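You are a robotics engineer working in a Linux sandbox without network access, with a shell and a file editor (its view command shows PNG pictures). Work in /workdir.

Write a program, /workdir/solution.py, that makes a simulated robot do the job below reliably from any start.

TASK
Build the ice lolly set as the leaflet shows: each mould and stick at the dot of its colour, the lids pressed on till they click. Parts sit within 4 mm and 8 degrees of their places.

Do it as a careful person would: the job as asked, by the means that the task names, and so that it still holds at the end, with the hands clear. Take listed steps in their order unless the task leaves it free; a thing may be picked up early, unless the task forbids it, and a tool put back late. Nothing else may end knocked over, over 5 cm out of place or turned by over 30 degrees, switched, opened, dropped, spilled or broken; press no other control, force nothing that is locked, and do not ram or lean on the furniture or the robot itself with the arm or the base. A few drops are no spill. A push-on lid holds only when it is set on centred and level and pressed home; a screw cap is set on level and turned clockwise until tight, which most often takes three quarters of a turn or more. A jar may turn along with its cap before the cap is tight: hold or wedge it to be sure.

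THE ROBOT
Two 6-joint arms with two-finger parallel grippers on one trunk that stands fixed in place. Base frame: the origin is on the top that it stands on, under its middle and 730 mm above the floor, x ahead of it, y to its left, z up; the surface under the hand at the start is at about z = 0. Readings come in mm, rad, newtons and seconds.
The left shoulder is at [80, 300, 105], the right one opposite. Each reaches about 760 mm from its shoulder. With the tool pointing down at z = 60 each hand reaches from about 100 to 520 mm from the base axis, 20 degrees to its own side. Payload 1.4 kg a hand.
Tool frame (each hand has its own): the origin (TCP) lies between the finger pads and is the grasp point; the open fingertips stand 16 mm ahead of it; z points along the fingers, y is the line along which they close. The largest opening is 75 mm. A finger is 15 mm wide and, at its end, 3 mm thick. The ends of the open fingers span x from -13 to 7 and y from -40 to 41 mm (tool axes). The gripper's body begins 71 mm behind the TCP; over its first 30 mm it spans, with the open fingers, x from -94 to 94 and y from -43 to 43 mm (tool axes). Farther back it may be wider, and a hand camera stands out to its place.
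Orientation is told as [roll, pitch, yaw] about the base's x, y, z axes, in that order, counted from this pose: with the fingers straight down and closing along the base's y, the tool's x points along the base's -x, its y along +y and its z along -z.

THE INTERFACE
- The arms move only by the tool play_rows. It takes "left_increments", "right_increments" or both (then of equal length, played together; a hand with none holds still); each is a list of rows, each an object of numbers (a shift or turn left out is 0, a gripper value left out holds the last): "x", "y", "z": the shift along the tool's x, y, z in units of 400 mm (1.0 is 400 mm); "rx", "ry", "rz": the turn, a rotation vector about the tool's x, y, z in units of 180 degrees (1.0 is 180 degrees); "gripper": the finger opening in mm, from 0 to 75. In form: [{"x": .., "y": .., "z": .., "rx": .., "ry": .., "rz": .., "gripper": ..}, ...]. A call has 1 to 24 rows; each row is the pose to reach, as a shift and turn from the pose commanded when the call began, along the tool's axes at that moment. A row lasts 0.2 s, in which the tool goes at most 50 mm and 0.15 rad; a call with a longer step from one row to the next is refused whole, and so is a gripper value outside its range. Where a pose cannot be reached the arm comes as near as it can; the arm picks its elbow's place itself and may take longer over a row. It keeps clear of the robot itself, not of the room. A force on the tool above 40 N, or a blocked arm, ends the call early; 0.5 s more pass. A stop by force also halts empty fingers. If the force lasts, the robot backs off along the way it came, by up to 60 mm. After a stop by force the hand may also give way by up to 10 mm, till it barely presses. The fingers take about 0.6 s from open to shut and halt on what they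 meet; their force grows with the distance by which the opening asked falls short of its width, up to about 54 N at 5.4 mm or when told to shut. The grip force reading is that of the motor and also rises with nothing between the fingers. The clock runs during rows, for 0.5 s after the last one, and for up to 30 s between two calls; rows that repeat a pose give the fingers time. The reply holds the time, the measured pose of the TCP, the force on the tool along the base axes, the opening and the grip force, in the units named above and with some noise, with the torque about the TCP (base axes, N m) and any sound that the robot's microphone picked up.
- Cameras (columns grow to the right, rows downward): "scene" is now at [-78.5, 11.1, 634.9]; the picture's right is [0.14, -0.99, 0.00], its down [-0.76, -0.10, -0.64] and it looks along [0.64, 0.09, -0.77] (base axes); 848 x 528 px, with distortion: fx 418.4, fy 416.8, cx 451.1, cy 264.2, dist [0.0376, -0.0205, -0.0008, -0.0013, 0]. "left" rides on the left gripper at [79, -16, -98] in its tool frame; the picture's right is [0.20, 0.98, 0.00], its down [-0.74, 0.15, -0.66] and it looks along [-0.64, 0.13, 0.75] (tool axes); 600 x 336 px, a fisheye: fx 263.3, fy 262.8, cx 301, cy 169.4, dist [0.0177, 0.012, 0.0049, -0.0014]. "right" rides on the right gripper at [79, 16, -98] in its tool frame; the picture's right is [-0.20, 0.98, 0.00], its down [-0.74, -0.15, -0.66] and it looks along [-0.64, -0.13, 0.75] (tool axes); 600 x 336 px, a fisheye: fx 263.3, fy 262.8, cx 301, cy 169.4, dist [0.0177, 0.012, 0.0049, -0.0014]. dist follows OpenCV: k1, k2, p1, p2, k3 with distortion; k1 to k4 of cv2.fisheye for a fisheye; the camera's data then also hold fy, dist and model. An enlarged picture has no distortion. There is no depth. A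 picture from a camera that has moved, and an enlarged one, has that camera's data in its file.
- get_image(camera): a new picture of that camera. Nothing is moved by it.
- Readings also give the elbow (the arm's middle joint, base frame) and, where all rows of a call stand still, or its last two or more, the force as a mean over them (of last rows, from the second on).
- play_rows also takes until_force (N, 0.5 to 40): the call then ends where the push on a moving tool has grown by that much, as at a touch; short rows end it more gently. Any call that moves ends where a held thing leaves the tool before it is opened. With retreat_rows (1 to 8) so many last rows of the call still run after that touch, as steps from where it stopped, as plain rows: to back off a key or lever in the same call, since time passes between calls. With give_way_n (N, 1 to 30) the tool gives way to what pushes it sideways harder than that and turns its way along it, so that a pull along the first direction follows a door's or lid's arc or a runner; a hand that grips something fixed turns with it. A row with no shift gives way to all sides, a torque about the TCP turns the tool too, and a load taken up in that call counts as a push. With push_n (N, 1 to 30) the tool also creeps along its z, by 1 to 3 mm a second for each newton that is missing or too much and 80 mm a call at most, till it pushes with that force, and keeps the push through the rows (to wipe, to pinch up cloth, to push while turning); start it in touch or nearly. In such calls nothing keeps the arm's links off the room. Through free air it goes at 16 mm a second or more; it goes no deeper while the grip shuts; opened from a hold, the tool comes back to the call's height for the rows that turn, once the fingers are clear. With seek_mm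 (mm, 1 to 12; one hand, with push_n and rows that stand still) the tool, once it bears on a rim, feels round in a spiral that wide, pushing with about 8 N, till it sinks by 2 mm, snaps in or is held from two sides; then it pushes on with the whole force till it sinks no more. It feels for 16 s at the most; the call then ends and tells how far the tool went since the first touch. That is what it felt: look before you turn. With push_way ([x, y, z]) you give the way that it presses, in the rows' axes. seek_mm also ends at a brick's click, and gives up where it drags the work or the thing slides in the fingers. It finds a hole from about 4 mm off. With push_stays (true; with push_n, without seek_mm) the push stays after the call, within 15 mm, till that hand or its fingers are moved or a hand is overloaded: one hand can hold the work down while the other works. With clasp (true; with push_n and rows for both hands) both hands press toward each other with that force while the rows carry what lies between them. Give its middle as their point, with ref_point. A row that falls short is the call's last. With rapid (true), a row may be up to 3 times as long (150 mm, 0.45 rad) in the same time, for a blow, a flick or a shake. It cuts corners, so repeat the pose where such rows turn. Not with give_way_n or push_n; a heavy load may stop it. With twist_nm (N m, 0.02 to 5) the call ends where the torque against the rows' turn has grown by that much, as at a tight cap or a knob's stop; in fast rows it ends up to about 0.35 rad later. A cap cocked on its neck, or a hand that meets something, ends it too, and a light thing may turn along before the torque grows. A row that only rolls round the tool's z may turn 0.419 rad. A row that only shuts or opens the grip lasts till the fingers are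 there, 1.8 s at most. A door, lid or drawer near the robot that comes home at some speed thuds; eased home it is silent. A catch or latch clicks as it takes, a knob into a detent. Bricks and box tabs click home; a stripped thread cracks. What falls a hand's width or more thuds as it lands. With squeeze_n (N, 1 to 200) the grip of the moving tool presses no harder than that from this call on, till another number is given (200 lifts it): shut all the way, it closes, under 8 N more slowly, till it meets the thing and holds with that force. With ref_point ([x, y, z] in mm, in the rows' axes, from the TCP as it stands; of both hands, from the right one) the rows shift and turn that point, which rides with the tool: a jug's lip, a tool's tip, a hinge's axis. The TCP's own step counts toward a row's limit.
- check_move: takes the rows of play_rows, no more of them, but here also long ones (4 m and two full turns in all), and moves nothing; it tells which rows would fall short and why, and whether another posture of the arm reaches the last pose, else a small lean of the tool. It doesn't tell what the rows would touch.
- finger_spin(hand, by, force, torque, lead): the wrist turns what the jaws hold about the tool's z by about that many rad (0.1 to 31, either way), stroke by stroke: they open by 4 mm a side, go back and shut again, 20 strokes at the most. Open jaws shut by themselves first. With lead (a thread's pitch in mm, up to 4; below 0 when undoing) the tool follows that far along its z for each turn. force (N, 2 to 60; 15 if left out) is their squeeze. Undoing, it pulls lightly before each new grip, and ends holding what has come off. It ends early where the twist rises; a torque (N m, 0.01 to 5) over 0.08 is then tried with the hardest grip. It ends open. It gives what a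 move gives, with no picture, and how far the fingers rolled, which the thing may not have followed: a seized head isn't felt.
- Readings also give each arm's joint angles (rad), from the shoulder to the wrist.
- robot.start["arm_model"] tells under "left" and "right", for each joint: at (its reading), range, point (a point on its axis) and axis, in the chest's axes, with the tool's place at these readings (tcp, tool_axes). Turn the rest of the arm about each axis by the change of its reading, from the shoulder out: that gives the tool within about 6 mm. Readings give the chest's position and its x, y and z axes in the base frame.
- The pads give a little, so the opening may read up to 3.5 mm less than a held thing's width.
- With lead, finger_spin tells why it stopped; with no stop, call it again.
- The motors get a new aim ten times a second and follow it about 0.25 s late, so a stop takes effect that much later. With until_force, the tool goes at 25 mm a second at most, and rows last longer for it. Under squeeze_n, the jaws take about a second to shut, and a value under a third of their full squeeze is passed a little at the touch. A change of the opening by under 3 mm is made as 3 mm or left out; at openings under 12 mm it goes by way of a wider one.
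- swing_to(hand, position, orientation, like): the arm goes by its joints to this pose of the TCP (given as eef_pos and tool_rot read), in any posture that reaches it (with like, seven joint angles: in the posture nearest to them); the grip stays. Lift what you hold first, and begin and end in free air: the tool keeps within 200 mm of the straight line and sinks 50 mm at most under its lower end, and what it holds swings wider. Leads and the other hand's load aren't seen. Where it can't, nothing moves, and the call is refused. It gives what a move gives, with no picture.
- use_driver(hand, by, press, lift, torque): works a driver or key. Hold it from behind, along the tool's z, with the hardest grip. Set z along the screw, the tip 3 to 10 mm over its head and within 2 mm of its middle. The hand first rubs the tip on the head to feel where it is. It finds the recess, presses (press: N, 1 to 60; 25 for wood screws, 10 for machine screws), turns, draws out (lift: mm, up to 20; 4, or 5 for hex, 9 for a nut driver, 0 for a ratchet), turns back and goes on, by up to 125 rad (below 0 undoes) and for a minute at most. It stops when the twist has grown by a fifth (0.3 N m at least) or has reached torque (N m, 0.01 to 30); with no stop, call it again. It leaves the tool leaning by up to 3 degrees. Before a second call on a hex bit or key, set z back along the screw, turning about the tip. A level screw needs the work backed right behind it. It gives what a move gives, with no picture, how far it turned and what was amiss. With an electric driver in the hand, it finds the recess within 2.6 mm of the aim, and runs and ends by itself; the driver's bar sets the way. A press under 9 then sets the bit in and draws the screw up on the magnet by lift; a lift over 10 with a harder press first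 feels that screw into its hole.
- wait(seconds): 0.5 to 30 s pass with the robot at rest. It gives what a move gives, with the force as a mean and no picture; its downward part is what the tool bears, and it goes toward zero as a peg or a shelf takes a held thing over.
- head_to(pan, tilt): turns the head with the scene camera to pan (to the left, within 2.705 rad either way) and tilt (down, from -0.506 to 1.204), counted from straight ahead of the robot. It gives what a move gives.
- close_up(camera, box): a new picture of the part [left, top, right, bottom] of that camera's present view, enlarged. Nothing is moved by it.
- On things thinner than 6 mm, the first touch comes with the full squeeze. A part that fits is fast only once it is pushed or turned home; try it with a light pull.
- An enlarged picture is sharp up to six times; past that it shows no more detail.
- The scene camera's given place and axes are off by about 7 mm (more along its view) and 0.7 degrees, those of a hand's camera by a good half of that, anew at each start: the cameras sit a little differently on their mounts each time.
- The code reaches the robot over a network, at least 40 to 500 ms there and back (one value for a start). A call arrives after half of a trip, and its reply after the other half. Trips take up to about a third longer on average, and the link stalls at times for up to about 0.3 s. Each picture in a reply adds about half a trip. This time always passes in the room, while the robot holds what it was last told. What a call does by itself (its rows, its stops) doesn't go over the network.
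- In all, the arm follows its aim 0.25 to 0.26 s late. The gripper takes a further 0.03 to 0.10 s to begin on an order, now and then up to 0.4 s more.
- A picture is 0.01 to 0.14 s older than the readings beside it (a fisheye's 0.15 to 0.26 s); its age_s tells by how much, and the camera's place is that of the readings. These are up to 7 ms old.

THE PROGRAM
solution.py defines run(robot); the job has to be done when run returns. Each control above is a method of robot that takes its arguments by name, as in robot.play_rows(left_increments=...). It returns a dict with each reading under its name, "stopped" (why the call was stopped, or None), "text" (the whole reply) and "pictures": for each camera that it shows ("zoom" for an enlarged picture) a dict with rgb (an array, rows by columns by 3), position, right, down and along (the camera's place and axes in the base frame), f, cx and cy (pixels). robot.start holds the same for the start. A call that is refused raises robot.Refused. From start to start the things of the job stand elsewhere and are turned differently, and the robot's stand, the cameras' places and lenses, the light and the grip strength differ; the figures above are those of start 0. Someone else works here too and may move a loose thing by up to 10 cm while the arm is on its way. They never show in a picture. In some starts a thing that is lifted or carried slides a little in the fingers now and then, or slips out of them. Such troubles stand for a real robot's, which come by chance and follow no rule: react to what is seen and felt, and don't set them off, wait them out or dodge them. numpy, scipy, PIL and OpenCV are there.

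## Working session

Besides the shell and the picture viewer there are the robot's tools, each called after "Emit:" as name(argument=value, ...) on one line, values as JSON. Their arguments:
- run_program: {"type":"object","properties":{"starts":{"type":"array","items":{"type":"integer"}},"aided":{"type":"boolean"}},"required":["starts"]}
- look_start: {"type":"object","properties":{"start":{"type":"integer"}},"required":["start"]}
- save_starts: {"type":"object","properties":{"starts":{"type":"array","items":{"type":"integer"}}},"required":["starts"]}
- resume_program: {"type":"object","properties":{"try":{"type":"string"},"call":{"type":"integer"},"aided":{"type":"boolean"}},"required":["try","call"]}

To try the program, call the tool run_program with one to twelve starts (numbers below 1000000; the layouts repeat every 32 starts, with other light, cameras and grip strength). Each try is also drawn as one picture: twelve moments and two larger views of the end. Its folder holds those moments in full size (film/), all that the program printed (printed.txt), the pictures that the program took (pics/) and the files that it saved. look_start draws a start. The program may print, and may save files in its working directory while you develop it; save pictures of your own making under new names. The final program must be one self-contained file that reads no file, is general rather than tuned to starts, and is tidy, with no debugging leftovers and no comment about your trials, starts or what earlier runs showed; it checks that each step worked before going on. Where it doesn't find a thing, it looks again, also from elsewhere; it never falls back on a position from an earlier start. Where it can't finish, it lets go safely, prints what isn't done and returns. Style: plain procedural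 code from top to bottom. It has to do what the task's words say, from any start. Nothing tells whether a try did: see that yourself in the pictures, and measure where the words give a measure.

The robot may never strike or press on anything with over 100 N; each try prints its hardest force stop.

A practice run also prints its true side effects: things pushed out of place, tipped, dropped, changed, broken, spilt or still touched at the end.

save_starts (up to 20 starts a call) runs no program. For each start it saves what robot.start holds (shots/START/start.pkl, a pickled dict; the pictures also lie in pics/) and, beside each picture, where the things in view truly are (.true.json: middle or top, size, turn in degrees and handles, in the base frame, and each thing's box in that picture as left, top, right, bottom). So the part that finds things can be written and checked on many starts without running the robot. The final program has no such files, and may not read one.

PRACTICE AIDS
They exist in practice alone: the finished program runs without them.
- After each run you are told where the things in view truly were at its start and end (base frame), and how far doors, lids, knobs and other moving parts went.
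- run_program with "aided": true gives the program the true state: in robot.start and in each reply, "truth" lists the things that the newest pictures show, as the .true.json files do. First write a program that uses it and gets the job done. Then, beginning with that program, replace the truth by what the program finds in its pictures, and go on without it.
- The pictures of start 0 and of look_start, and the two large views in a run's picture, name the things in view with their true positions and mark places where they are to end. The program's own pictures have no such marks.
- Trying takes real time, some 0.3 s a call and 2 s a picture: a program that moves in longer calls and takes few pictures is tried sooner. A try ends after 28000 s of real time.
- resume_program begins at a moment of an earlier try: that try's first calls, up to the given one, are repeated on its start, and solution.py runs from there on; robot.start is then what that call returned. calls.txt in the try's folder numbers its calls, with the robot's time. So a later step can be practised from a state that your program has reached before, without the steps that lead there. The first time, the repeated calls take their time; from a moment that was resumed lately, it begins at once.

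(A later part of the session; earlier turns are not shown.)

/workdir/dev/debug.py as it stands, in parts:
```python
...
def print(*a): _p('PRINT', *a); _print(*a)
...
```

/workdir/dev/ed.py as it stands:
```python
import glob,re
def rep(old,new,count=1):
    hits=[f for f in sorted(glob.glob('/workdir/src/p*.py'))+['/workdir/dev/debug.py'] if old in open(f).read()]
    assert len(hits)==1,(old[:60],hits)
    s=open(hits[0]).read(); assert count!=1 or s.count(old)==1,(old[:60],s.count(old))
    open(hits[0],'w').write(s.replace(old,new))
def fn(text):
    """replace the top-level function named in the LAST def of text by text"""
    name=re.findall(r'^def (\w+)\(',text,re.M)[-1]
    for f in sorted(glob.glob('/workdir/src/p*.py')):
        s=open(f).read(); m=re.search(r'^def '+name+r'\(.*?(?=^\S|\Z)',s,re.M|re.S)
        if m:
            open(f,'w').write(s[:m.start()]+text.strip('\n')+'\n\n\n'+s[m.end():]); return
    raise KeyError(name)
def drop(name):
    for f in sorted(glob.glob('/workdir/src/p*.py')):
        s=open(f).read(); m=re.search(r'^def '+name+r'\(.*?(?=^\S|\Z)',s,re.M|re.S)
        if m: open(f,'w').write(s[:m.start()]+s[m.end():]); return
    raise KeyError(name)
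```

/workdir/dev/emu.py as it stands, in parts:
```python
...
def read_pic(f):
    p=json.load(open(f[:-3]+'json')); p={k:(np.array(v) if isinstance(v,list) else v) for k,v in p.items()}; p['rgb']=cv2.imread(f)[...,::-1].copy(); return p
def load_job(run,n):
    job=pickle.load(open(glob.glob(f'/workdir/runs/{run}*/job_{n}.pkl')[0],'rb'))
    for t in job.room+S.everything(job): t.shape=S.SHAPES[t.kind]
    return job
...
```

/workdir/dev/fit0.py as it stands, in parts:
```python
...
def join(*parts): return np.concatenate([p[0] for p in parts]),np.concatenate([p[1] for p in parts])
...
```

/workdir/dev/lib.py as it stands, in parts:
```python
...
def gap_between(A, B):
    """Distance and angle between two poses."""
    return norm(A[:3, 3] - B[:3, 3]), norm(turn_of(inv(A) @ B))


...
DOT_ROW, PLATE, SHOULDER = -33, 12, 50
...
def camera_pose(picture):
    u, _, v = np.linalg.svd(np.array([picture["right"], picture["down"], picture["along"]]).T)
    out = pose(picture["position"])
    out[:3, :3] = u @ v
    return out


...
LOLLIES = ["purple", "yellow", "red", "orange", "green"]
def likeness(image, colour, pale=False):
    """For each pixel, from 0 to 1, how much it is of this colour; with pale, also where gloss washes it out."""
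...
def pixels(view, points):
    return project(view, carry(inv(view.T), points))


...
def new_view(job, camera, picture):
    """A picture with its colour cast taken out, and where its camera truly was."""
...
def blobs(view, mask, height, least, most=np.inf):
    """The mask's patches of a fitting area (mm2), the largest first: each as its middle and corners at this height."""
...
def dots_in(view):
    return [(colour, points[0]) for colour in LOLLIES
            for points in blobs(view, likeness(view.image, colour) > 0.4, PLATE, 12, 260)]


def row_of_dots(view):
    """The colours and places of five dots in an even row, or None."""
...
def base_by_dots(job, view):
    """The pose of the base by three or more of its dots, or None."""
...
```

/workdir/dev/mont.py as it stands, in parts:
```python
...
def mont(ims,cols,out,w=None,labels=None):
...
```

Emit:
run_program(starts=[55,56,57,58,59,60,61,62,63])

```text
start 55: the program ran to its end; ended at 15 s after 11 calls; force stops 0; side effects: none; picture: runs/033_start55/film.png
truly, at the start (base frame, mm): lolly stand base middle [405.0, -13.0, 13.0], turned -89.0 degrees; end frame middle [420.0, -316.0, 43.0], turned 0.0 degrees; end frame middle [485.0, -316.0, 43.0], turned 0.0 degrees; mould deck middle [390.0, -220.0, 24.0], turned 0.0 degrees; lolly mould middle [395.0, 427.0, 38.0], turned -32.0 degrees; lolly stick middle [444.0, 294.0, 58.0], turned 0.0 degrees; lolly mould middle [565.0, 359.0, 11.0], turned -155.0 degrees; lolly stick middle [335.0, 294.0, 58.0], turned 0.0 degrees; lolly mould middle [332.0, 438.0, 38.0], turned 73.0 degrees; lolly stick middle [498.0, 294.0, 58.0], turned 0.0 degrees; lolly mould middle [462.0, 440.0, 38.0], turned -160.0 degrees; lolly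 stick middle [390.0, 294.0, 58.0], turned 0.0 degrees; lolly stick middle [282.0, 294.0, 58.0], turned 0.0 degrees; lolly filler middle [291.0, -392.0, 32.0], turned -46.0 degrees; drip lid middle [339.0, 190.0, 17.0], turned -14.0 degrees; drip lid middle [390.0, 216.0, 17.0], turned 0.0 degrees
truly, at the end (base frame, mm): lolly stand base middle [405.0, -13.0, 13.0], turned -89.0 degrees; end frame middle [420.0, -316.0, 43.0], turned 0.0 degrees; end frame middle [485.0, -316.0, 43.0], turned 0.0 degrees; mould deck middle [390.0, -220.0, 24.0], turned 0.0 degrees; lolly mould middle [395.0, 427.0, 38.0], turned -32.0 degrees; lolly stick middle [444.0, 294.0, 58.0], turned 0.0 degrees; lolly mould middle [565.0, 359.0, 11.0], turned -155.0 degrees; lolly stick middle [335.0, 294.0, 58.0], turned 0.0 degrees; lolly mould middle [332.0, 438.0, 38.0], turned 73.0 degrees; lolly stick middle [498.0, 294.0, 58.0], turned 0.0 degrees; lolly mould middle [462.0, 440.0, 38.0], turned -160.0 degrees; lolly stick middle [390.0, 294.0, 58.0], turned 0.0 degrees; lolly mould middle [190.0, 381.0, 38.0], turned -102.0 degrees; lolly stick middle [282.0, 294.0, 58.0], turned 0.0 degrees; lolly filler middle [291.0, -392.0, 32.0], turned -46.0 degrees; drip lid middle [339.0, 190.0, 17.0], turned -14.0 degrees
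Giving up: the base is not to be seen
Not in place: blue deck (not found), blue frame (not found), blue frame (not found), purple mould (not found), purple stick (not found), yellow mould (not found), yellow stick (not found), red mould (not found), red stick (not found), orange mould (not found), orange stick (not found), green mould (not found), green stick (not found), pink filler (not found), white lid (not found), white lid (not found), white lid (not found), white lid (not found), white lid (not found)

start 56: the program ran to its end; ended at 13 s after 11 calls; force stops 0; side effects: none; picture: runs/033_start56/film.png
truly, at the start (base frame, mm): lolly stand base middle [373.0, 10.0, 13.0], turned -91.0 degrees; end frame middle [385.0, -340.0, 43.0], turned -3.0 degrees; end frame middle [450.0, -343.0, 43.0], turned -3.0 degrees; mould deck middle [361.0, -242.0, 24.0], turned -3.0 degrees; lolly mould middle [390.0, 368.0, 47.0], turned 0.0 degrees; lolly stick middle [443.0, 294.0, 58.0], turned 0.0 degrees; lolly mould middle [498.0, 368.0, 47.0], turned 0.0 degrees; lolly stick middle [337.0, 294.0, 58.0], turned 0.0 degrees; lolly mould middle [336.0, 368.0, 47.0], turned 0.0 degrees; lolly stick middle [499.0, 294.0, 58.0], turned 0.0 degrees; lolly mould middle [444.0, 368.0, 47.0], turned 0.0 degrees; lolly stick middle [391.0, 294.0, 58.0], turned 0.0 degrees; lolly mould middle [233.0, 371.0, 38.0], turned 8.0 degrees; lolly stick middle [283.0, 294.0, 58.0], turned 0.0 degrees; lolly filler middle [481.0, -122.0, 32.0], turned -15.0 degrees; drip lid middle [322.0, 249.0, 17.0], turned -84.0 degrees
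truly, at the end (base frame, mm): lolly stand base middle [373.0, 10.0, 13.0], turned -91.0 degrees; end frame middle [385.0, -340.0, 43.0], turned -3.0 degrees; end frame middle [450.0, -343.0, 43.0], turned -3.0 degrees; mould deck middle [361.0, -242.0, 24.0], turned -3.0 degrees; lolly mould middle [390.0, 368.0, 47.0], turned 0.0 degrees; lolly stick middle [443.0, 294.0, 58.0], turned 0.0 degrees; lolly mould middle [498.0, 368.0, 47.0], turned 0.0 degrees; lolly stick middle [337.0, 294.0, 58.0], turned 0.0 degrees; lolly mould middle [336.0, 368.0, 47.0], turned 0.0 degrees; lolly stick middle [499.0, 294.0, 58.0], turned 0.0 degrees; lolly mould middle [444.0, 368.0, 47.0], turned 0.0 degrees; lolly stick middle [391.0, 294.0, 58.0], turned 0.0 degrees; lolly mould middle [233.0, 371.0, 38.0], turned 8.0 degrees; lolly stick middle [283.0, 294.0, 58.0], turned 0.0 degrees; lolly filler middle [481.0, -122.0, 32.0], turned -15.0 degrees; drip lid middle [322.0, 249.0, 17.0], turned -84.0 degrees
Giving up: the base is not to be seen
Not in place: blue deck (not found), blue frame (not found), blue frame (not found), purple mould (not found), purple stick (not found), yellow mould (not found), yellow stick (not found), red mould (not found), red stick (not found), orange mould (not found), orange stick (not found), green mould (not found), green stick (not found), pink filler (not found), white lid (not found), white lid (not found), white lid (not found), white lid (not found), white lid (not found)

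start 57: the program ran to its end; ended at 13 s after 11 calls; force stops 0; side effects: none; picture: runs/033_start57/film.png
truly, at the start (base frame, mm): lolly stand base middle [409.0, 3.0, 13.0], turned -109.0 degrees; end frame middle [405.0, -312.0, 43.0], turned 2.0 degrees; end frame middle [470.0, -309.0, 43.0], turned 2.0 degrees; mould deck middle [371.0, -217.0, 24.0], turned 2.0 degrees; lolly mould middle [369.0, 441.0, 38.0], turned 109.0 degrees; lolly stick middle [443.0, 294.0, 58.0], turned 0.0 degrees; lolly mould middle [552.0, 319.0, 38.0], turned -69.0 degrees; lolly stick middle [337.0, 294.0, 58.0], turned 0.0 degrees; lolly mould middle [336.0, 368.0, 47.0], turned 0.0 degrees; lolly stick middle [499.0, 294.0, 58.0], turned 0.0 degrees; lolly mould middle [444.0, 368.0, 47.0], turned 0.0 degrees; lolly stick middle [391.0, 294.0, 58.0], turned 0.0 degrees; lolly mould middle [241.0, 429.0, 38.0], turned -111.0 degrees; lolly stick middle [283.0, 294.0, 58.0], turned 0.0 degrees; lolly filler middle [581.0, -353.0, 32.0], turned 124.0 degrees; drip lid middle [336.0, 216.0, 17.0], turned 0.0 degrees
truly, at the end (base frame, mm): lolly stand base middle [409.0, 3.0, 13.0], turned -109.0 degrees; end frame middle [405.0, -312.0, 43.0], turned 2.0 degrees; end frame middle [470.0, -309.0, 43.0], turned 2.0 degrees; mould deck middle [371.0, -217.0, 24.0], turned 2.0 degrees; lolly mould middle [369.0, 441.0, 38.0], turned 109.0 degrees; lolly stick middle [443.0, 294.0, 58.0], turned 0.0 degrees; lolly mould middle [552.0, 319.0, 38.0], turned -69.0 degrees; lolly stick middle [337.0, 294.0, 58.0], turned 0.0 degrees; lolly mould middle [336.0, 368.0, 47.0], turned 0.0 degrees; lolly stick middle [499.0, 294.0, 58.0], turned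 0.0 degrees; lolly mould middle [444.0, 368.0, 47.0], turned 0.0 degrees; lolly stick middle [391.0, 294.0, 58.0], turned 0.0 degrees; lolly mould middle [241.0, 429.0, 38.0], turned -111.0 degrees; lolly stick middle [283.0, 294.0, 58.0], turned 0.0 degrees; lolly filler middle [581.0, -353.0, 32.0], turned 124.0 degrees; drip lid middle [336.0, 216.0, 17.0], turned 0.0 degrees
Giving up: the base is not to be seen
Not in place: blue deck (not found), blue frame (not found), blue frame (not found), purple mould (not found), purple stick (not found), yellow mould (not found), yellow stick (not found), red mould (not found), red stick (not found), orange mould (not found), orange stick (not found), green mould (not found), green stick (not found), pink filler (not found), white lid (not found), white lid (not found), white lid (not found), white lid (not found), white lid (not found)

start 58: the program ran to its end; ended at 25 s after 24 calls; force stops 0; side effects: none; picture: runs/033_start58/film.png
truly, at the start (base frame, mm): lolly stand base middle [374.0, -13.0, 13.0], turned -92.0 degrees; end frame middle [416.0, -346.0, 43.0], turned 8.0 degrees; end frame middle [480.0, -337.0, 43.0], turned 8.0 degrees; mould deck middle [372.0, -256.0, 24.0], turned 8.0 degrees; lolly mould middle [405.0, 420.0, 38.0], turned -11.0 degrees; lolly stick middle [443.0, 294.0, 58.0], turned 0.0 degrees; lolly mould middle [547.0, 371.0, 38.0], turned -32.0 degrees; lolly stick middle [337.0, 294.0, 58.0], turned 0.0 degrees; lolly mould middle [311.0, 365.0, 47.0], turned 172.0 degrees; lolly stick middle [499.0, 294.0, 58.0], turned 0.0 degrees; lolly mould middle [464.0, 460.0, 38.0], turned -32.0 degrees; lolly stick middle [391.0, 294.0, 58.0], turned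 0.0 degrees; lolly mould middle [239.0, 377.0, 38.0], turned -24.0 degrees; lolly stick middle [283.0, 294.0, 58.0], turned 0.0 degrees; lolly filler middle [469.0, -65.0, 32.0], turned 128.0 degrees; drip lid middle [336.0, 226.0, 17.0], turned 3.0 degrees
truly, at the end (base frame, mm): lolly stand base middle [374.0, -13.0, 13.0], turned -92.0 degrees; end frame middle [416.0, -346.0, 43.0], turned 8.0 degrees; end frame middle [480.0, -337.0, 43.0], turned 8.0 degrees; mould deck middle [372.0, -256.0, 24.0], turned 8.0 degrees; lolly mould middle [405.0, 420.0, 38.0], turned -11.0 degrees; lolly stick middle [443.0, 294.0, 58.0], turned 0.0 degrees; lolly mould middle [547.0, 371.0, 38.0], turned -32.0 degrees; lolly stick middle [337.0, 294.0, 58.0], turned 0.0 degrees; lolly mould middle [311.0, 365.0, 47.0], turned 172.0 degrees; lolly stick middle [499.0, 294.0, 58.0], turned 0.0 degrees; lolly mould middle [464.0, 460.0, 38.0], turned -32.0 degrees; lolly stick middle [391.0, 294.0, 58.0], turned 0.0 degrees; lolly mould middle [239.0, 377.0, 38.0], turned -24.0 degrees; lolly stick middle [283.0, 294.0, 58.0], turned 0.0 degrees; lolly filler middle [469.0, -65.0, 32.0], turned 128.0 degrees; drip lid middle [336.0, 226.0, 17.0], turned 3.0 degrees

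start 59: the program ran to its end; ended at 21 s after 24 calls; force stops 0; side effects: none; picture: runs/033_start59/film.png
truly, at the start (base frame, mm): lolly stand base middle [408.0, -6.0, 13.0], turned -81.0 degrees; end frame middle [420.0, -316.0, 43.0], turned 0.0 degrees; end frame middle [485.0, -316.0, 43.0], turned 0.0 degrees; mould deck middle [390.0, -220.0, 24.0], turned 0.0 degrees; lolly mould middle [390.0, 368.0, 47.0], turned 0.0 degrees; lolly stick middle [443.0, 294.0, 58.0], turned 0.0 degrees; lolly mould middle [576.0, 372.0, 38.0], turned -56.0 degrees; lolly stick middle [337.0, 294.0, 58.0], turned 0.0 degrees; lolly mould middle [333.0, 445.0, 11.0], turned -35.0 degrees; lolly stick middle [499.0, 294.0, 58.0], turned 0.0 degrees; lolly mould middle [444.0, 368.0, 47.0], turned 0.0 degrees; lolly stick middle [391.0, 294.0, 58.0], turned 0.0 degrees; lolly mould middle [271.0, 473.0, 38.0], turned -32.0 degrees; lolly stick middle [283.0, 294.0, 58.0], turned 0.0 degrees; lolly filler middle [292.0, -381.0, 32.0], turned -162.0 degrees; drip lid middle [336.0, 204.0, 17.0], turned -146.0 degrees
truly, at the end (base frame, mm): lolly stand base middle [408.0, -6.0, 13.0], turned -81.0 degrees; end frame middle [420.0, -316.0, 43.0], turned 0.0 degrees; end frame middle [485.0, -316.0, 43.0], turned 0.0 degrees; mould deck middle [390.0, -220.0, 24.0], turned 0.0 degrees; lolly mould middle [390.0, 368.0, 47.0], turned 0.0 degrees; lolly stick middle [443.0, 294.0, 58.0], turned 0.0 degrees; lolly mould middle [576.0, 372.0, 38.0], turned -56.0 degrees; lolly stick middle [337.0, 294.0, 58.0], turned 0.0 degrees; lolly mould middle [333.0, 445.0, 11.0], turned -35.0 degrees; lolly stick middle [499.0, 294.0, 58.0], turned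 0.0 degrees; lolly mould middle [444.0, 368.0, 47.0], turned 0.0 degrees; lolly stick middle [391.0, 294.0, 58.0], turned 0.0 degrees; lolly mould middle [271.0, 473.0, 38.0], turned -32.0 degrees; lolly stick middle [283.0, 294.0, 58.0], turned 0.0 degrees; lolly filler middle [292.0, -381.0, 32.0], turned -162.0 degrees; drip lid middle [336.0, 204.0, 17.0], turned -146.0 degrees

start 60: the program ran to its end; ended at 22 s after 22 calls; force stops 0; side effects: none; picture: runs/033_start60/film.png
truly, at the start (base frame, mm): lolly stand base middle [377.0, 7.0, 13.0], turned -100.0 degrees; end frame middle [391.0, -313.0, 43.0], turned -2.0 degrees; end frame middle [456.0, -315.0, 43.0], turned -2.0 degrees; mould deck middle [364.0, -216.0, 24.0], turned -2.0 degrees; lolly mould middle [426.0, 460.0, 38.0], turned 42.0 degrees; lolly stick middle [445.0, 294.0, 58.0], turned 0.0 degrees; lolly mould middle [544.0, 326.0, 38.0], turned 137.0 degrees; lolly stick middle [337.0, 294.0, 58.0], turned 0.0 degrees; lolly mould middle [341.0, 460.0, 38.0], turned 17.0 degrees; lolly stick middle [499.0, 294.0, 58.0], turned 0.0 degrees; lolly mould middle [467.0, 393.0, 47.0], turned -143.0 degrees; lolly stick middle [391.0, 294.0, 58.0], turned 0.0 degrees; lolly mould middle [289.0, 429.0, 38.0], turned -84.0 degrees; lolly stick middle [283.0, 294.0, 58.0], turned 0.0 degrees; lolly filler middle [308.0, -341.0, 41.0], turned 48.0 degrees; drip lid middle [311.0, 242.0, 17.0], turned 34.0 degrees
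truly, at the end (base frame, mm): lolly stand base middle [377.0, 7.0, 13.0], turned -100.0 degrees; end frame middle [391.0, -313.0, 43.0], turned -2.0 degrees; end frame middle [456.0, -315.0, 43.0], turned -2.0 degrees; mould deck middle [364.0, -216.0, 24.0], turned -2.0 degrees; lolly mould middle [426.0, 460.0, 38.0], turned 42.0 degrees; lolly stick middle [445.0, 294.0, 58.0], turned 0.0 degrees; lolly mould middle [544.0, 326.0, 38.0], turned 137.0 degrees; lolly stick middle [337.0, 294.0, 58.0], turned 0.0 degrees; lolly mould middle [341.0, 460.0, 38.0], turned 17.0 degrees; lolly stick middle [499.0, 294.0, 58.0], turned 0.0 degrees; lolly mould middle [467.0, 393.0, 47.0], turned -143.0 degrees; lolly stick middle [391.0, 294.0, 58.0], turned 0.0 degrees; lolly mould middle [289.0, 429.0, 38.0], turned -84.0 degrees; lolly stick middle [283.0, 294.0, 58.0], turned 0.0 degrees; lolly filler middle [308.0, -341.0, 41.0], turned 48.0 degrees; drip lid middle [311.0, 242.0, 17.0], turned 34.0 degrees

start 61: the program ran to its end; ended at 25 s after 25 calls; force stops 0; side effects: none; picture: runs/033_start61/film.png
truly, at the start (base frame, mm): lolly stand base middle [410.0, -22.0, 13.0], turned -91.0 degrees; end frame middle [378.0, -349.0, 43.0], turned -9.0 degrees; end frame middle [442.0, -359.0, 43.0], turned -9.0 degrees; mould deck middle [363.0, -249.0, 24.0], turned -9.0 degrees; lolly mould middle [377.0, 447.0, 38.0], turned -177.0 degrees; lolly stick middle [443.0, 294.0, 58.0], turned 0.0 degrees; lolly mould middle [517.0, 439.0, 38.0], turned -1.0 degrees; lolly stick middle [337.0, 294.0, 58.0], turned 0.0 degrees; lolly mould middle [336.0, 368.0, 47.0], turned 0.0 degrees; lolly stick middle [499.0, 294.0, 58.0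], turned 0.0 degrees; lolly mould middle [439.0, 443.0, 38.0], turned 7.0 degrees; lolly stick middle [391.0, 294.0, 58.0], turned 0.0 degrees; lolly mould middle [226.0, 342.0, 38.0], turned -93.0 degrees; lolly stick middle [283.0, 294.0, 58.0], turned 0.0 degrees; lolly filler middle [595.0, -293.0, 32.0], turned -173.0 degrees; drip lid middle [336.0, 216.0, 17.0], turned 0.0 degrees
truly, at the end (base frame, mm): lolly stand base middle [410.0, -22.0, 13.0], turned -91.0 degrees; end frame middle [378.0, -349.0, 43.0], turned -9.0 degrees; end frame middle [442.0, -359.0, 43.0], turned -9.0 degrees; mould deck middle [363.0, -249.0, 24.0], turned -9.0 degrees; lolly mould middle [377.0, 447.0, 38.0], turned -177.0 degrees; lolly stick middle [443.0, 294.0, 58.0], turned 0.0 degrees; lolly mould middle [517.0, 439.0, 38.0], turned -1.0 degrees; lolly stick middle [337.0, 294.0, 58.0], turned 0.0 degrees; lolly mould middle [336.0, 368.0, 47.0], turned 0.0 degrees; lolly stick middle [499.0, 294.0, 58.0], turned 0.0 degrees; lolly mould middle [439.0, 443.0, 38.0], turned 7.0 degrees; lolly stick middle [391.0, 294.0, 58.0], turned 0.0 degrees; lolly mould middle [226.0, 342.0, 38.0], turned -93.0 degrees; lolly stick middle [283.0, 294.0, 58.0], turned 0.0 degrees; lolly filler middle [595.0, -293.0, 32.0], turned -173.0 degrees; drip lid middle [336.0, 216.0, 17.0], turned 0.0 degrees

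start 62: the program ran to its end; ended at 25 s after 25 calls; force stops 0; side effects: none; picture: runs/033_start62/film.png
truly, at the start (base frame, mm): lolly stand base middle [400.0, -5.0, 13.0], turned -94.0 degrees; end frame middle [401.0, -316.0, 43.0], turned 5.0 degrees; end frame middle [466.0, -311.0, 43.0], turned 5.0 degrees; mould deck middle [363.0, -223.0, 24.0], turned 5.0 degrees; lolly mould middle [390.0, 368.0, 47.0], turned 0.0 degrees; lolly stick middle [443.0, 294.0, 58.0], turned 0.0 degrees; lolly mould middle [600.0, 349.0, 11.0], turned 6.0 degrees; lolly stick middle [337.0, 294.0, 58.0], turned 0.0 degrees; lolly mould middle [344.0, 438.0, 38.0], turned 133.0 degrees; lolly stick middle [499.0, 294.0, 58.0], turned 0.0 degrees; lolly mould middle [472.0, 423.0, 38.0], turned -110.0 degrees; lolly stick middle [391.0, 294.0, 58.0], turned 0.0 degrees; lolly mould middle [194.0, 401.0, 19.0], turned -80.0 degrees; lolly stick middle [283.0, 294.0, 58.0], turned 0.0 degrees; lolly filler middle [262.0, -310.0, 41.0], turned 146.0 degrees; drip lid middle [336.0, 195.0, 17.0], turned -97.0 degrees
truly, at the end (base frame, mm): lolly stand base middle [400.0, -5.0, 13.0], turned -94.0 degrees; end frame middle [401.0, -316.0, 43.0], turned 5.0 degrees; end frame middle [466.0, -311.0, 43.0], turned 5.0 degrees; mould deck middle [363.0, -223.0, 24.0], turned 5.0 degrees; lolly mould middle [390.0, 368.0, 47.0], turned 0.0 degrees; lolly stick middle [443.0, 294.0, 58.0], turned 0.0 degrees; lolly mould middle [600.0, 349.0, 11.0], turned 6.0 degrees; lolly stick middle [337.0, 294.0, 58.0], turned 0.0 degrees; lolly mould middle [344.0, 438.0, 38.0], turned 133.0 degrees; lolly stick middle [499.0, 294.0, 58.0], turned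 0.0 degrees; lolly mould middle [472.0, 423.0, 38.0], turned -110.0 degrees; lolly stick middle [391.0, 294.0, 58.0], turned 0.0 degrees; lolly mould middle [194.0, 401.0, 19.0], turned -80.0 degrees; lolly stick middle [283.0, 294.0, 58.0], turned 0.0 degrees; lolly filler middle [262.0, -310.0, 41.0], turned 146.0 degrees; drip lid middle [336.0, 195.0, 17.0], turned -97.0 degrees

start 63: the program ran to its end; ended at 30 s after 23 calls; force stops 0; side effects: none; picture: runs/033_start63/film.png
truly, at the start (base frame, mm): lolly stand base middle [325.0, 51.0, 13.0], turned -82.0 degrees; end frame middle [370.0, -266.0, 43.0], turned 0.0 degrees; end frame middle [435.0, -266.0, 43.0], turned 0.0 degrees; mould deck middle [340.0, -170.0, 24.0], turned 0.0 degrees; lolly mould middle [314.0, 474.0, 38.0], turned -62.0 degrees; lolly stick middle [393.0, 344.0, 58.0], turned 0.0 degrees; lolly mould middle [428.0, 487.0, 38.0], turned -103.0 degrees; lolly stick middle [287.0, 344.0, 58.0], turned 0.0 degrees; lolly mould middle [286.0, 418.0, 47.0], turned 0.0 degrees; lolly stick middle [449.0, 344.0, 58.0], turned 0.0 degrees; lolly mould middle [394.0, 418.0, 47.0], turned 0.0 degrees; lolly stick middle [341.0, 344.0, 58.0], turned 0.0 degrees; lolly mould middle [214.0, 502.0, 38.0], turned -154.0 degrees; lolly stick middle [233.0, 344.0, 58.0], turned 0.0 degrees; lolly filler middle [476.0, -362.0, 32.0], turned 115.0 degrees; drip lid middle [285.0, 239.0, 17.0], turned -95.0 degrees
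truly, at the end (base frame, mm): lolly stand base middle [325.0, 51.0, 13.0], turned -82.0 degrees; end frame middle [370.0, -266.0, 43.0], turned 0.0 degrees; end frame middle [435.0, -266.0, 43.0], turned 0.0 degrees; mould deck middle [340.0, -170.0, 24.0], turned 0.0 degrees; lolly mould middle [314.0, 474.0, 38.0], turned -62.0 degrees; lolly stick middle [393.0, 344.0, 58.0], turned 0.0 degrees; lolly mould middle [428.0, 487.0, 38.0], turned -103.0 degrees; lolly stick middle [287.0, 344.0, 58.0], turned 0.0 degrees; lolly mould middle [286.0, 418.0, 47.0], turned 0.0 degrees; lolly stick middle [449.0, 344.0, 58.0], turned 0.0 degrees; lolly mould middle [394.0, 418.0, 47.0], turned 0.0 degrees; lolly stick middle [341.0, 344.0, 58.0], turned 0.0 degrees; lolly mould middle [214.0, 502.0, 38.0], turned -154.0 degrees; lolly stick middle [233.0, 344.0, 58.0], turned 0.0 degrees; lolly filler middle [476.0, -362.0, 32.0], turned 115.0 degrees; drip lid middle [285.0, 239.0, 17.0], turned -95.0 degrees
```

```bash
cd /workdir/dev; cat > s2.py <<'E'
from emu import *
ims=[];lab=[]
for s in (44,46,50,51,55,56,57,47):
    d=glob.glob(f'/workdir/runs/03[123]_start{s}')[0]
    f=sorted(glob.glob(d+'/pics/*_scene.png'))
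    p=read_pic(f[1]); st=read_pic(f[0])
    job=S.Record(white={},lenses={},scene_mount=np.eye(4),arms={})
    v=S.new_view(job,'scene',p)
    spots=S.dots_in(v)
    print(s,job.white['scene'],[(c,np.round(q[:2])) for c,q in spots if abs(q[1])<200 and 200<q[0]<450], S.row_of_dots(v) is not None)
    uv=S.pixels(v,np.array([370,0,12.])).astype(int)
    ims.append(cv2.resize(p['rgb'][uv[1]-40:uv[1]+40,uv[0]-110:uv[0]+110,::-1],None,fx=4,fy=4,interpolation=cv2.INTER_CUBIC)); lab.append(str(s))
mont.mont(ims,2,'/workdir/tmp/a.png',880,lab)
E
python3 s2.py
```

```text
44 [162.  155.  152.5] [('purple', array([330., -47.])), ('green', array([330., 111.]))] False
46 [161.2 157.9 161. ] [('purple', array([368., -66.]))] False
50 [178.6 180.  185.1] [('purple', array([377., -65.])), ('green', array([373.,  98.]))] False
51 [175.7 172.7 178.4] [('purple', array([389., -45.])), ('green', array([376., 114.]))] False
55 [153.9 150.2 151.2] [('purple', array([360., -76.]))] False
56 [152.6 146.1 144.1] [('purple', array([348., -42.])), ('green', array([353., 117.]))] False
57 [160.9 154.  149.3] [('purple', array([367., -36.]))] False
47 [176.4 165.9 153.4] [('purple', array([327., -44.])), ('yellow', array([330.,  -5.])), ('red', array([334.,  34.])), ('orange', array([337.,  73.])), ('green', array([339., 112.]))] True
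```

View /workdir/tmp/a.png

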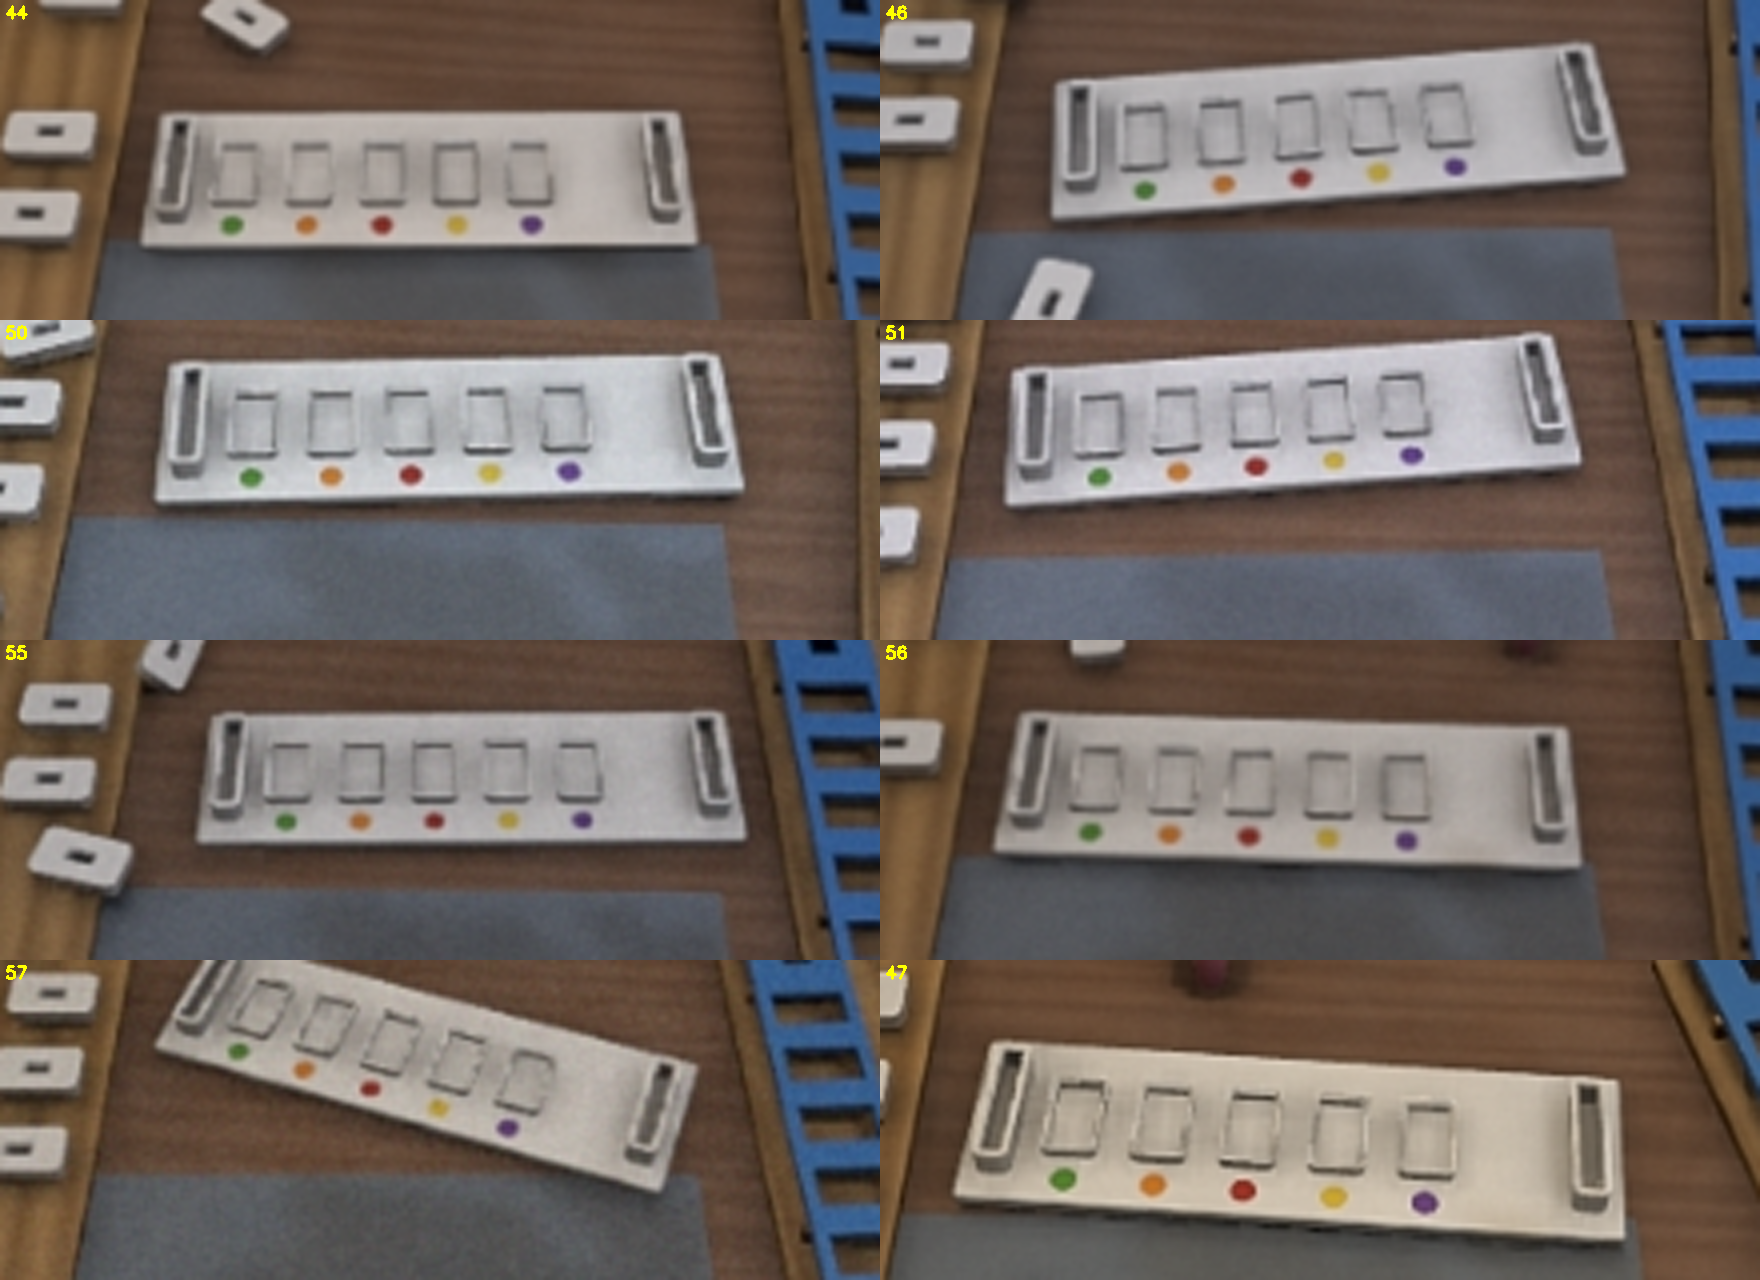

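```bash
cd /workdir/dev; cat > s3.py <<'E'
from emu import *
for s in range(34,64):
    d=glob.glob(f'/workdir/runs/03[123]_start{s}')[0]
    row=f'{s} '
    for cam,f in (('scene',sorted(glob.glob(d+'/pics/*_scene.png'))[1]),('left',d+'/pics/000_left.png'),('right',d+'/pics/000_right.png')):
        p=read_pic(f)
        job=S.Record(white={},lenses={},scene_mount=np.eye(4),arms={})
        im=cv2.GaussianBlur(p['rgb'].astype(np.float32),(0,0),0.8); dk=im.min(2); w=im[dk>np.percentile(dk,97)].mean(0)
        h,sa,v=np.moveaxis(cv2.cvtColor(im/w,cv2.COLOR_RGB2HSV),-1,0)
        blue=(abs(h-215)<14)&(sa>0.45); wood=(abs(h-20)<10)&(sa>0.25)&(v>0.2); tray=(abs(h-35)<6)&(sa>0.4)&(v>0.2)
        med=lambda m,a: np.median(a[m]) if m.sum()>50 else np.nan
        row+=f'| {w.round()} b {med(blue,sa):.2f} {med(blue,h):.0f} w {med(wood,sa):.2f} {med(wood,h):.0f} t {med(tray,sa):.2f} '
    print(row)
E
python3 s3.py
```

```text
34 | [190. 187. 189.] b 0.60 214 w 0.37 23 t 0.46 | [205. 209. 211.] b 0.58 215 w 0.38 23 t 0.46 | [177. 171. 169.] b 0.59 215 w 0.38 23 t 0.43 
35 | [173. 168. 166.] b 0.59 214 w 0.39 24 t 0.48 | [185. 179. 173.] b 0.57 215 w 0.40 23 t 0.47 | [165. 161. 154.] b 0.60 215 w 0.39 24 t 0.42 
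36 | [153. 153. 154.] b 0.62 214 w 0.38 23 t 0.46 | [140. 147. 151.] b 0.57 214 w 0.40 24 t 0.48 | [145. 147. 147.] b 0.60 215 w 0.38 23 t 0.43 
37 | [171. 171. 173.] b 0.60 214 w 0.38 24 t 0.47 | [184. 188. 196.] b 0.57 216 w 0.38 23 t 0.46 | [154. 150. 153.] b 0.61 215 w 0.38 22 t 0.42 
38 | [162. 155. 151.] b 0.60 215 w 0.38 23 t 0.48 | [145. 143. 139.] b 0.55 215 w 0.40 24 t 0.49 | [133. 132. 130.] b 0.62 214 w 0.38 23 t 0.43 
39 | [152. 137. 136.] b 0.60 214 w 0.41 23 t 0.49 | [136. 141. 149.] b 0.58 215 w 0.40 23 t 0.48 | [148. 148. 150.] b 0.61 215 w 0.37 23 t 0.43 
40 | [155. 150. 143.] b 0.60 215 w 0.39 24 t 0.48 | [157. 158. 158.] b 0.56 215 w 0.38 23 t 0.47 | [160. 153. 145.] b 0.59 215 w 0.38 24 t 0.42 
41 | [165. 165. 165.] b 0.60 214 w 0.37 23 t 0.47 | [176. 169. 168.] b 0.56 215 w 0.40 23 t 0.48 | [159. 163. 157.] b 0.58 214 w 0.37 24 t 0.42 
42 | [157. 155. 151.] b 0.61 214 w 0.39 24 t 0.47 | [172. 178. 179.] b 0.59 215 w 0.39 24 t 0.47 | [138. 140. 139.] b 0.60 215 w 0.38 23 t 0.43 
43 | [169. 167. 168.] b 0.61 214 w 0.37 23 t 0.47 | [207. 203. 205.] b 0.58 215 w 0.39 23 t 0.47 | [176. 176. 175.] b 0.59 215 w 0.36 23 t 0.42 
44 | [162. 155. 153.] b 0.61 215 w 0.38 23 t 0.48 | [191. 184. 176.] b 0.57 215 w 0.40 24 t 0.47 | [170. 166. 160.] b 0.61 216 w 0.37 23 t 0.43 
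45 | [143. 141. 138.] b 0.63 215 w 0.39 23 t 0.48 | [176. 170. 160.] b 0.57 215 w 0.41 24 t 0.48 | [146. 144. 137.] b 0.61 216 w 0.37 23 t 0.43 
46 | [161. 158. 161.] b 0.60 214 w 0.38 23 t 0.46 | [140. 141. 143.] b 0.57 215 w 0.41 23 t 0.48 | [131. 132. 138.] b 0.63 215 w 0.38 22 t 0.43 
47 | [176. 166. 153.] b 0.59 214 w 0.40 25 t 0.49 | [200. 191. 176.] b 0.58 215 w 0.40 24 t 0.47 | [161. 153. 142.] b 0.60 215 w 0.39 24 t 0.43 
48 | [166. 159. 147.] b 0.60 215 w 0.38 24 t 0.48 | [147. 139. 130.] b 0.56 216 w 0.42 24 t 0.49 | [117. 109. 101.] b 0.62 215 w 0.40 24 t 0.44 
49 | [154. 155. 155.] b 0.61 214 w 0.38 23 t 0.48 | [184. 183. 181.] b 0.57 215 w 0.40 23 t 0.47 | [139. 140. 138.] b 0.62 216 w 0.37 22 t 0.42 
50 | [179. 180. 185.] b 0.60 214 w 0.37 23 t 0.46 | [158. 156. 158.] b 0.57 216 w 0.40 23 t 0.47 | [158. 152. 152.] b 0.61 215 w 0.37 22 t 0.42 
51 | [176. 173. 178.] b 0.60 214 w 0.36 23 t 0.46 | [199. 198. 206.] b 0.55 216 w 0.38 23 t 0.46 | [191. 168. 163.] b 0.58 215 w 0.38 22 t 0.44 
52 | [216. 200. 187.] b 0.59 214 w 0.39 24 t 0.48 | [188. 181. 172.] b 0.56 215 w 0.40 24 t 0.47 | [145. 144. 137.] b 0.61 215 w 0.37 23 t 0.42 
53 | [152. 152. 153.] b 0.61 214 w 0.38 23 t 0.48 | [171. 167. 163.] b 0.56 215 w 0.40 23 t 0.48 | [153. 149. 147.] b 0.59 214 w 0.38 23 t 0.43 
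54 | [158. 155. 153.] b 0.60 215 w 0.38 23 t 0.48 | [164. 158. 151.] b 0.55 215 w 0.39 24 t 0.49 | [130. 126. 122.] b 0.61 214 w 0.39 24 t 0.43 
55 | [154. 150. 151.] b 0.61 215 w 0.37 23 t 0.47 | [155. 148. 147.] b 0.57 216 w 0.41 23 t 0.48 | [153. 153. 151.] b 0.60 215 w 0.38 23 t 0.43 
56 | [153. 146. 144.] b 0.61 214 w 0.39 24 t 0.48 | [169. 163. 161.] b 0.61 215 w 0.41 24 t 0.48 | [152. 148. 144.] b 0.60 215 w 0.37 23 t 0.42 
57 | [161. 154. 149.] b 0.60 214 w 0.39 24 t 0.48 | [206. 200. 194.] b 0.60 215 w 0.39 23 t 0.46 | [145. 143. 140.] b 0.60 215 w 0.38 23 t 0.43 
58 | [138. 140. 138.] b 0.61 214 w 0.38 24 t 0.47 | [157. 157. 156.] b 0.56 215 w 0.40 24 t 0.47 | [151. 146. 142.] b 0.60 216 w 0.37 23 t 0.43 
59 | [169. 162. 156.] b 0.61 214 w 0.38 23 t 0.48 | [171. 166. 155.] b 0.57 215 w 0.42 24 t 0.48 | [189. 181. 170.] b 0.58 215 w 0.36 23 t 0.43 
60 | [154. 144. 142.] b 0.60 214 w 0.40 24 t 0.49 | [149. 148. 149.] b 0.58 215 w 0.41 23 t 0.48 | [152. 152. 153.] b 0.60 214 w 0.37 23 t 0.43 
61 | [169. 168. 168.] b 0.61 214 w 0.37 23 t 0.47 | [188. 174. 166.] b 0.58 216 w 0.40 23 t 0.47 | [161. 158. 155.] b 0.61 215 w 0.37 22 t 0.42 
62 | [140. 141. 137.] b 0.61 214 w 0.39 24 t 0.49 | [182. 180. 169.] b 0.62 214 w 0.40 24 t 0.48 | [142. 137. 127.] b 0.61 216 w 0.37 23 t 0.42 
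63 | [139. 133. 128.] b 0.60 214 w 0.39 23 t 0.49 | [208. 206. 200.] b 0.56 214 w 0.36 23 t 0.48 | [138. 129. 123.] b 0.60 214 w 0.39 23 t 0.44 
```

```bash
cd /workdir/dev; cat > ch6.py <<'E'
from ed import *
fn('''
def dots_in(view):
    """The colours and places of small patches that stand out from a pale ground."""
    saturation = cv2.cvtColor(view.image, cv2.COLOR_RGB2HSV)[..., 1]
    small = cv2.morphologyEx(saturation, cv2.MORPH_TOPHAT, np.ones((21, 21))) > 0.22
    return [(colour, points[0]) for colour in LOLLIES
            for points in blobs(view, small * likeness(view.image, colour, pale=True) > 0.35, PLATE, 12, 300)]
''')
E
python3 ch6.py; cat > s2.py <<'E'
from emu import *
for s in range(34,64):
    d=glob.glob(f'/workdir/runs/03[123]_start{s}')[0]
    out=[]
    for f in sorted(glob.glob(d+'/pics/*_scene.png'))[:5]:
        p=read_pic(f)
        job=S.Record(white={},lenses={},scene_mount=np.eye(4),arms={})
        v=S.new_view(job,'scene',p)
        t=time.time(); spots=S.dots_in(v); r=S.row_of_dots(v)
        out.append(f"{len(spots)} {''.join(c[0] for c in r[0]) if r else '-----'} {time.time()-t:.1f}")
    print(s,out)
E
python3 s2.py
```

```text
34 ['87 goryp 0.2', '76 pyrog 0.2', '107 pyrog 0.2', '72 pyrog 0.2', '68 goryp 0.2']
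35 ['77 goryp 0.2', '70 pyrog 0.2', '82 pyrog 0.2', '65 pyrog 0.2', '66 goryp 0.2']
36 ['147 pyrog 0.3', '91 goryp 0.2', '99 goryp 0.2', '89 goryp 0.2', '98 goryp 0.2']
37 ['63 goryp 0.1', '61 goryp 0.2', '76 pyrog 0.2', '87 pyrog 0.2', '59 goryp 0.1']
38 ['75 goryp 0.2', '65 pyrog 0.2', '89 pyrog 0.2', '63 pyrog 0.2', '63 pyrog 0.2']
39 ['101 pyrog 0.2', '91 pyrog 0.2', '95 pyrog 0.2', '97 pyrog 0.2', '95 pyrog 0.2']
40 ['83 pyrog 0.2', '68 pyrog 0.2', '73 pyrog 0.2', '66 pyrog 0.2', '67 pyrog 0.2']
41 ['61 goryp 0.2', '62 pyrog 0.2', '81 pyrog 0.2', '93 pyrog 0.2', '62 goryp 0.2']
42 ['89 pyrog 0.2', '85 pyrog 0.2', '83 goryp 0.2', '79 goryp 0.2', '87 pyrog 0.2']
43 ['70 pyrog 0.2', '66 pyrog 0.2', '76 pyrog 0.2', '65 pyrog 0.2', '70 pyrog 0.2']
44 ['56 ----- 0.2', '54 pyrog 0.2', '58 goryp 0.2', '95 pyrog 0.2', '67 goryp 0.2']
45 ['103 pyrog 0.2', '89 goryp 0.2', '93 goryp 0.2', '83 pyrog 0.2', '79 pyrog 0.2']
46 ['65 pyrog 0.2', '49 goryp 0.1', '64 pyrog 0.2', '94 pyrog 0.2', '69 pyrog 0.1']
47 ['129 pyrog 0.3', '106 pyrog 0.2', '106 goryp 0.2', '104 pyrog 0.2', '103 pyrog 0.2']
48 ['121 pyrog 0.2', '80 pyrog 0.2', '84 pyrog 0.2', '90 pyrog 0.2', '83 pyrog 0.2']
49 ['110 goryp 0.2', '96 goryp 0.2', '94 goryp 0.2', '102 goryp 0.2', '96 goryp 0.2']
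50 ['82 pyrog 0.2', '64 pyrog 0.2', '87 pyrog 0.2', '105 pyrog 0.2', '73 goryp 0.2']
51 ['81 pyrog 0.2', '56 pyrog 0.1', '68 pyrog 0.2', '97 pyrog 0.2', '80 pyrog 0.2']
52 ['83 pyrog 0.2', '75 pyrog 0.2', '87 pyrog 0.2', '65 goryp 0.2', '65 pyrog 0.1']
53 ['96 pyrog 0.2', '92 pyrog 0.2', '90 goryp 0.2', '88 goryp 0.2', '92 goryp 0.2']
54 ['67 pyrog 0.1', '65 pyrog 0.2', '81 pyrog 0.2', '65 pyrog 0.1', '67 pyrog 0.2']
55 ['89 pyrog 0.2', '62 goryp 0.1', '74 pyrog 0.2', '99 pyrog 0.2', '88 pyrog 0.2']
56 ['90 goryp 0.2', '57 pyrog 0.2', '71 pyrog 0.2', '89 pyrog 0.2', '87 goryp 0.2']
57 ['114 goryp 0.2', '74 goryp 0.2', '71 goryp 0.2', '116 pyrog 0.2', '116 pyrog 0.2']
58 ['146 pyrog 0.3', '80 pyrog 0.2', '93 pyrog 0.2', '149 pyrog 0.3', '89 pyrog 0.2']
59 ['143 goryp 0.3', '117 goryp 0.2', '114 pyrog 0.2', '117 pyrog 0.2', '116 pyrog 0.2']
60 ['98 goryp 0.2', '72 pyrog 0.2', '80 goryp 0.2', '106 pyrog 0.2', '67 goryp 0.2']
61 ['87 goryp 0.2', '90 pyrog 0.2', '90 pyrog 0.2', '85 goryp 0.2', '87 goryp 0.2']
62 ['85 pyrog 0.2', '74 pyrog 0.2', '91 pyrog 0.2', '118 goryp 0.3', '84 goryp 0.2']
63 ['65 pyrog 0.2', '68 pyrog 0.2', '82 pyrog 0.2', '66 pyrog 0.2', '63 pyrog 0.2']
```

```bash
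cd /workdir/dev; cat > ch6.py <<'E'
from ed import *
fn('''
def dots_in(view):
    """The colours and places of small patches that stand out from a white ground."""
    saturation = cv2.cvtColor(view.image, cv2.COLOR_RGB2HSV)[..., 1]
    small = cv2.morphologyEx(saturation, cv2.MORPH_TOPHAT, np.ones((21, 21))) > 0.22
    small &= cv2.GaussianBlur(likeness(view.image, "white"), (0, 0), 7) > 0.25
    return [(colour, points[0]) for colour in LOLLIES
            for points in blobs(view, small * likeness(view.image, colour, pale=True) > 0.35, PLATE, 12, 300)]
''')
E
python3 ch6.py; python3 s2.py | awk '{print $1,$2,$3,$5,$6,$8,$9,$11,$12,$14,$15}' | column -c 200; cat > s4.py <<'E'
from emu import *
for run,n in (('029',102),('030',344),('024',824)):
  try: job=load_job(run,n)
  except Exception as e: print(e); continue
  d=glob.glob(f'/workdir/runs/{run}*')[0]
  job.arms={}
  for f in sorted(glob.glob(d+'/pics/*.png')):
    cam=f.split('_')[-1][:-4]
    if cam=='zoom': continue
    p=read_pic(f)
    v=S.new_view(job,'scene',p) if cam=='scene' else None
    if v is None:
        im=cv2.GaussianBlur(p['rgb'].astype(np.float32),(0,0),0.8); v=S.Record(lens=p,image=im/job.white[cam],T=S.camera_pose(p))
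    t=time.time(); spots=S.dots_in(v); T=S.base_by_dots(job,v)
    print(run,f.split('/')[-1],len(spots),None if T is None else np.round(S.gap_between(T,job.base.T),2),f'{time.time()-t:.2f}')
E
python3 s4.py | column -c 200
```

```text
bash: column: command not found
bash: column: command not found
Traceback (most recent call last):
  File "/workdir/dev/s4.py", line 11, in <module>
    v=S.new_view(job,'scene',p) if cam=='scene' else None
      ~~~~~~~~~~^^^^^^^^^^^^^^^
  File "/workdir/dev/lib.py", line 513, in new_view
    view.T = job.scene_T = camera_pose(picture) @ job.scene_mount
                                                  ^^^^^^^^^^^^^^^
AttributeError: 'types.SimpleNamespace' object has no attribute 'scene_mount'
Exception ignored on flushing sys.stdout:
BrokenPipeError: [Errno 32] Broken pipe
```

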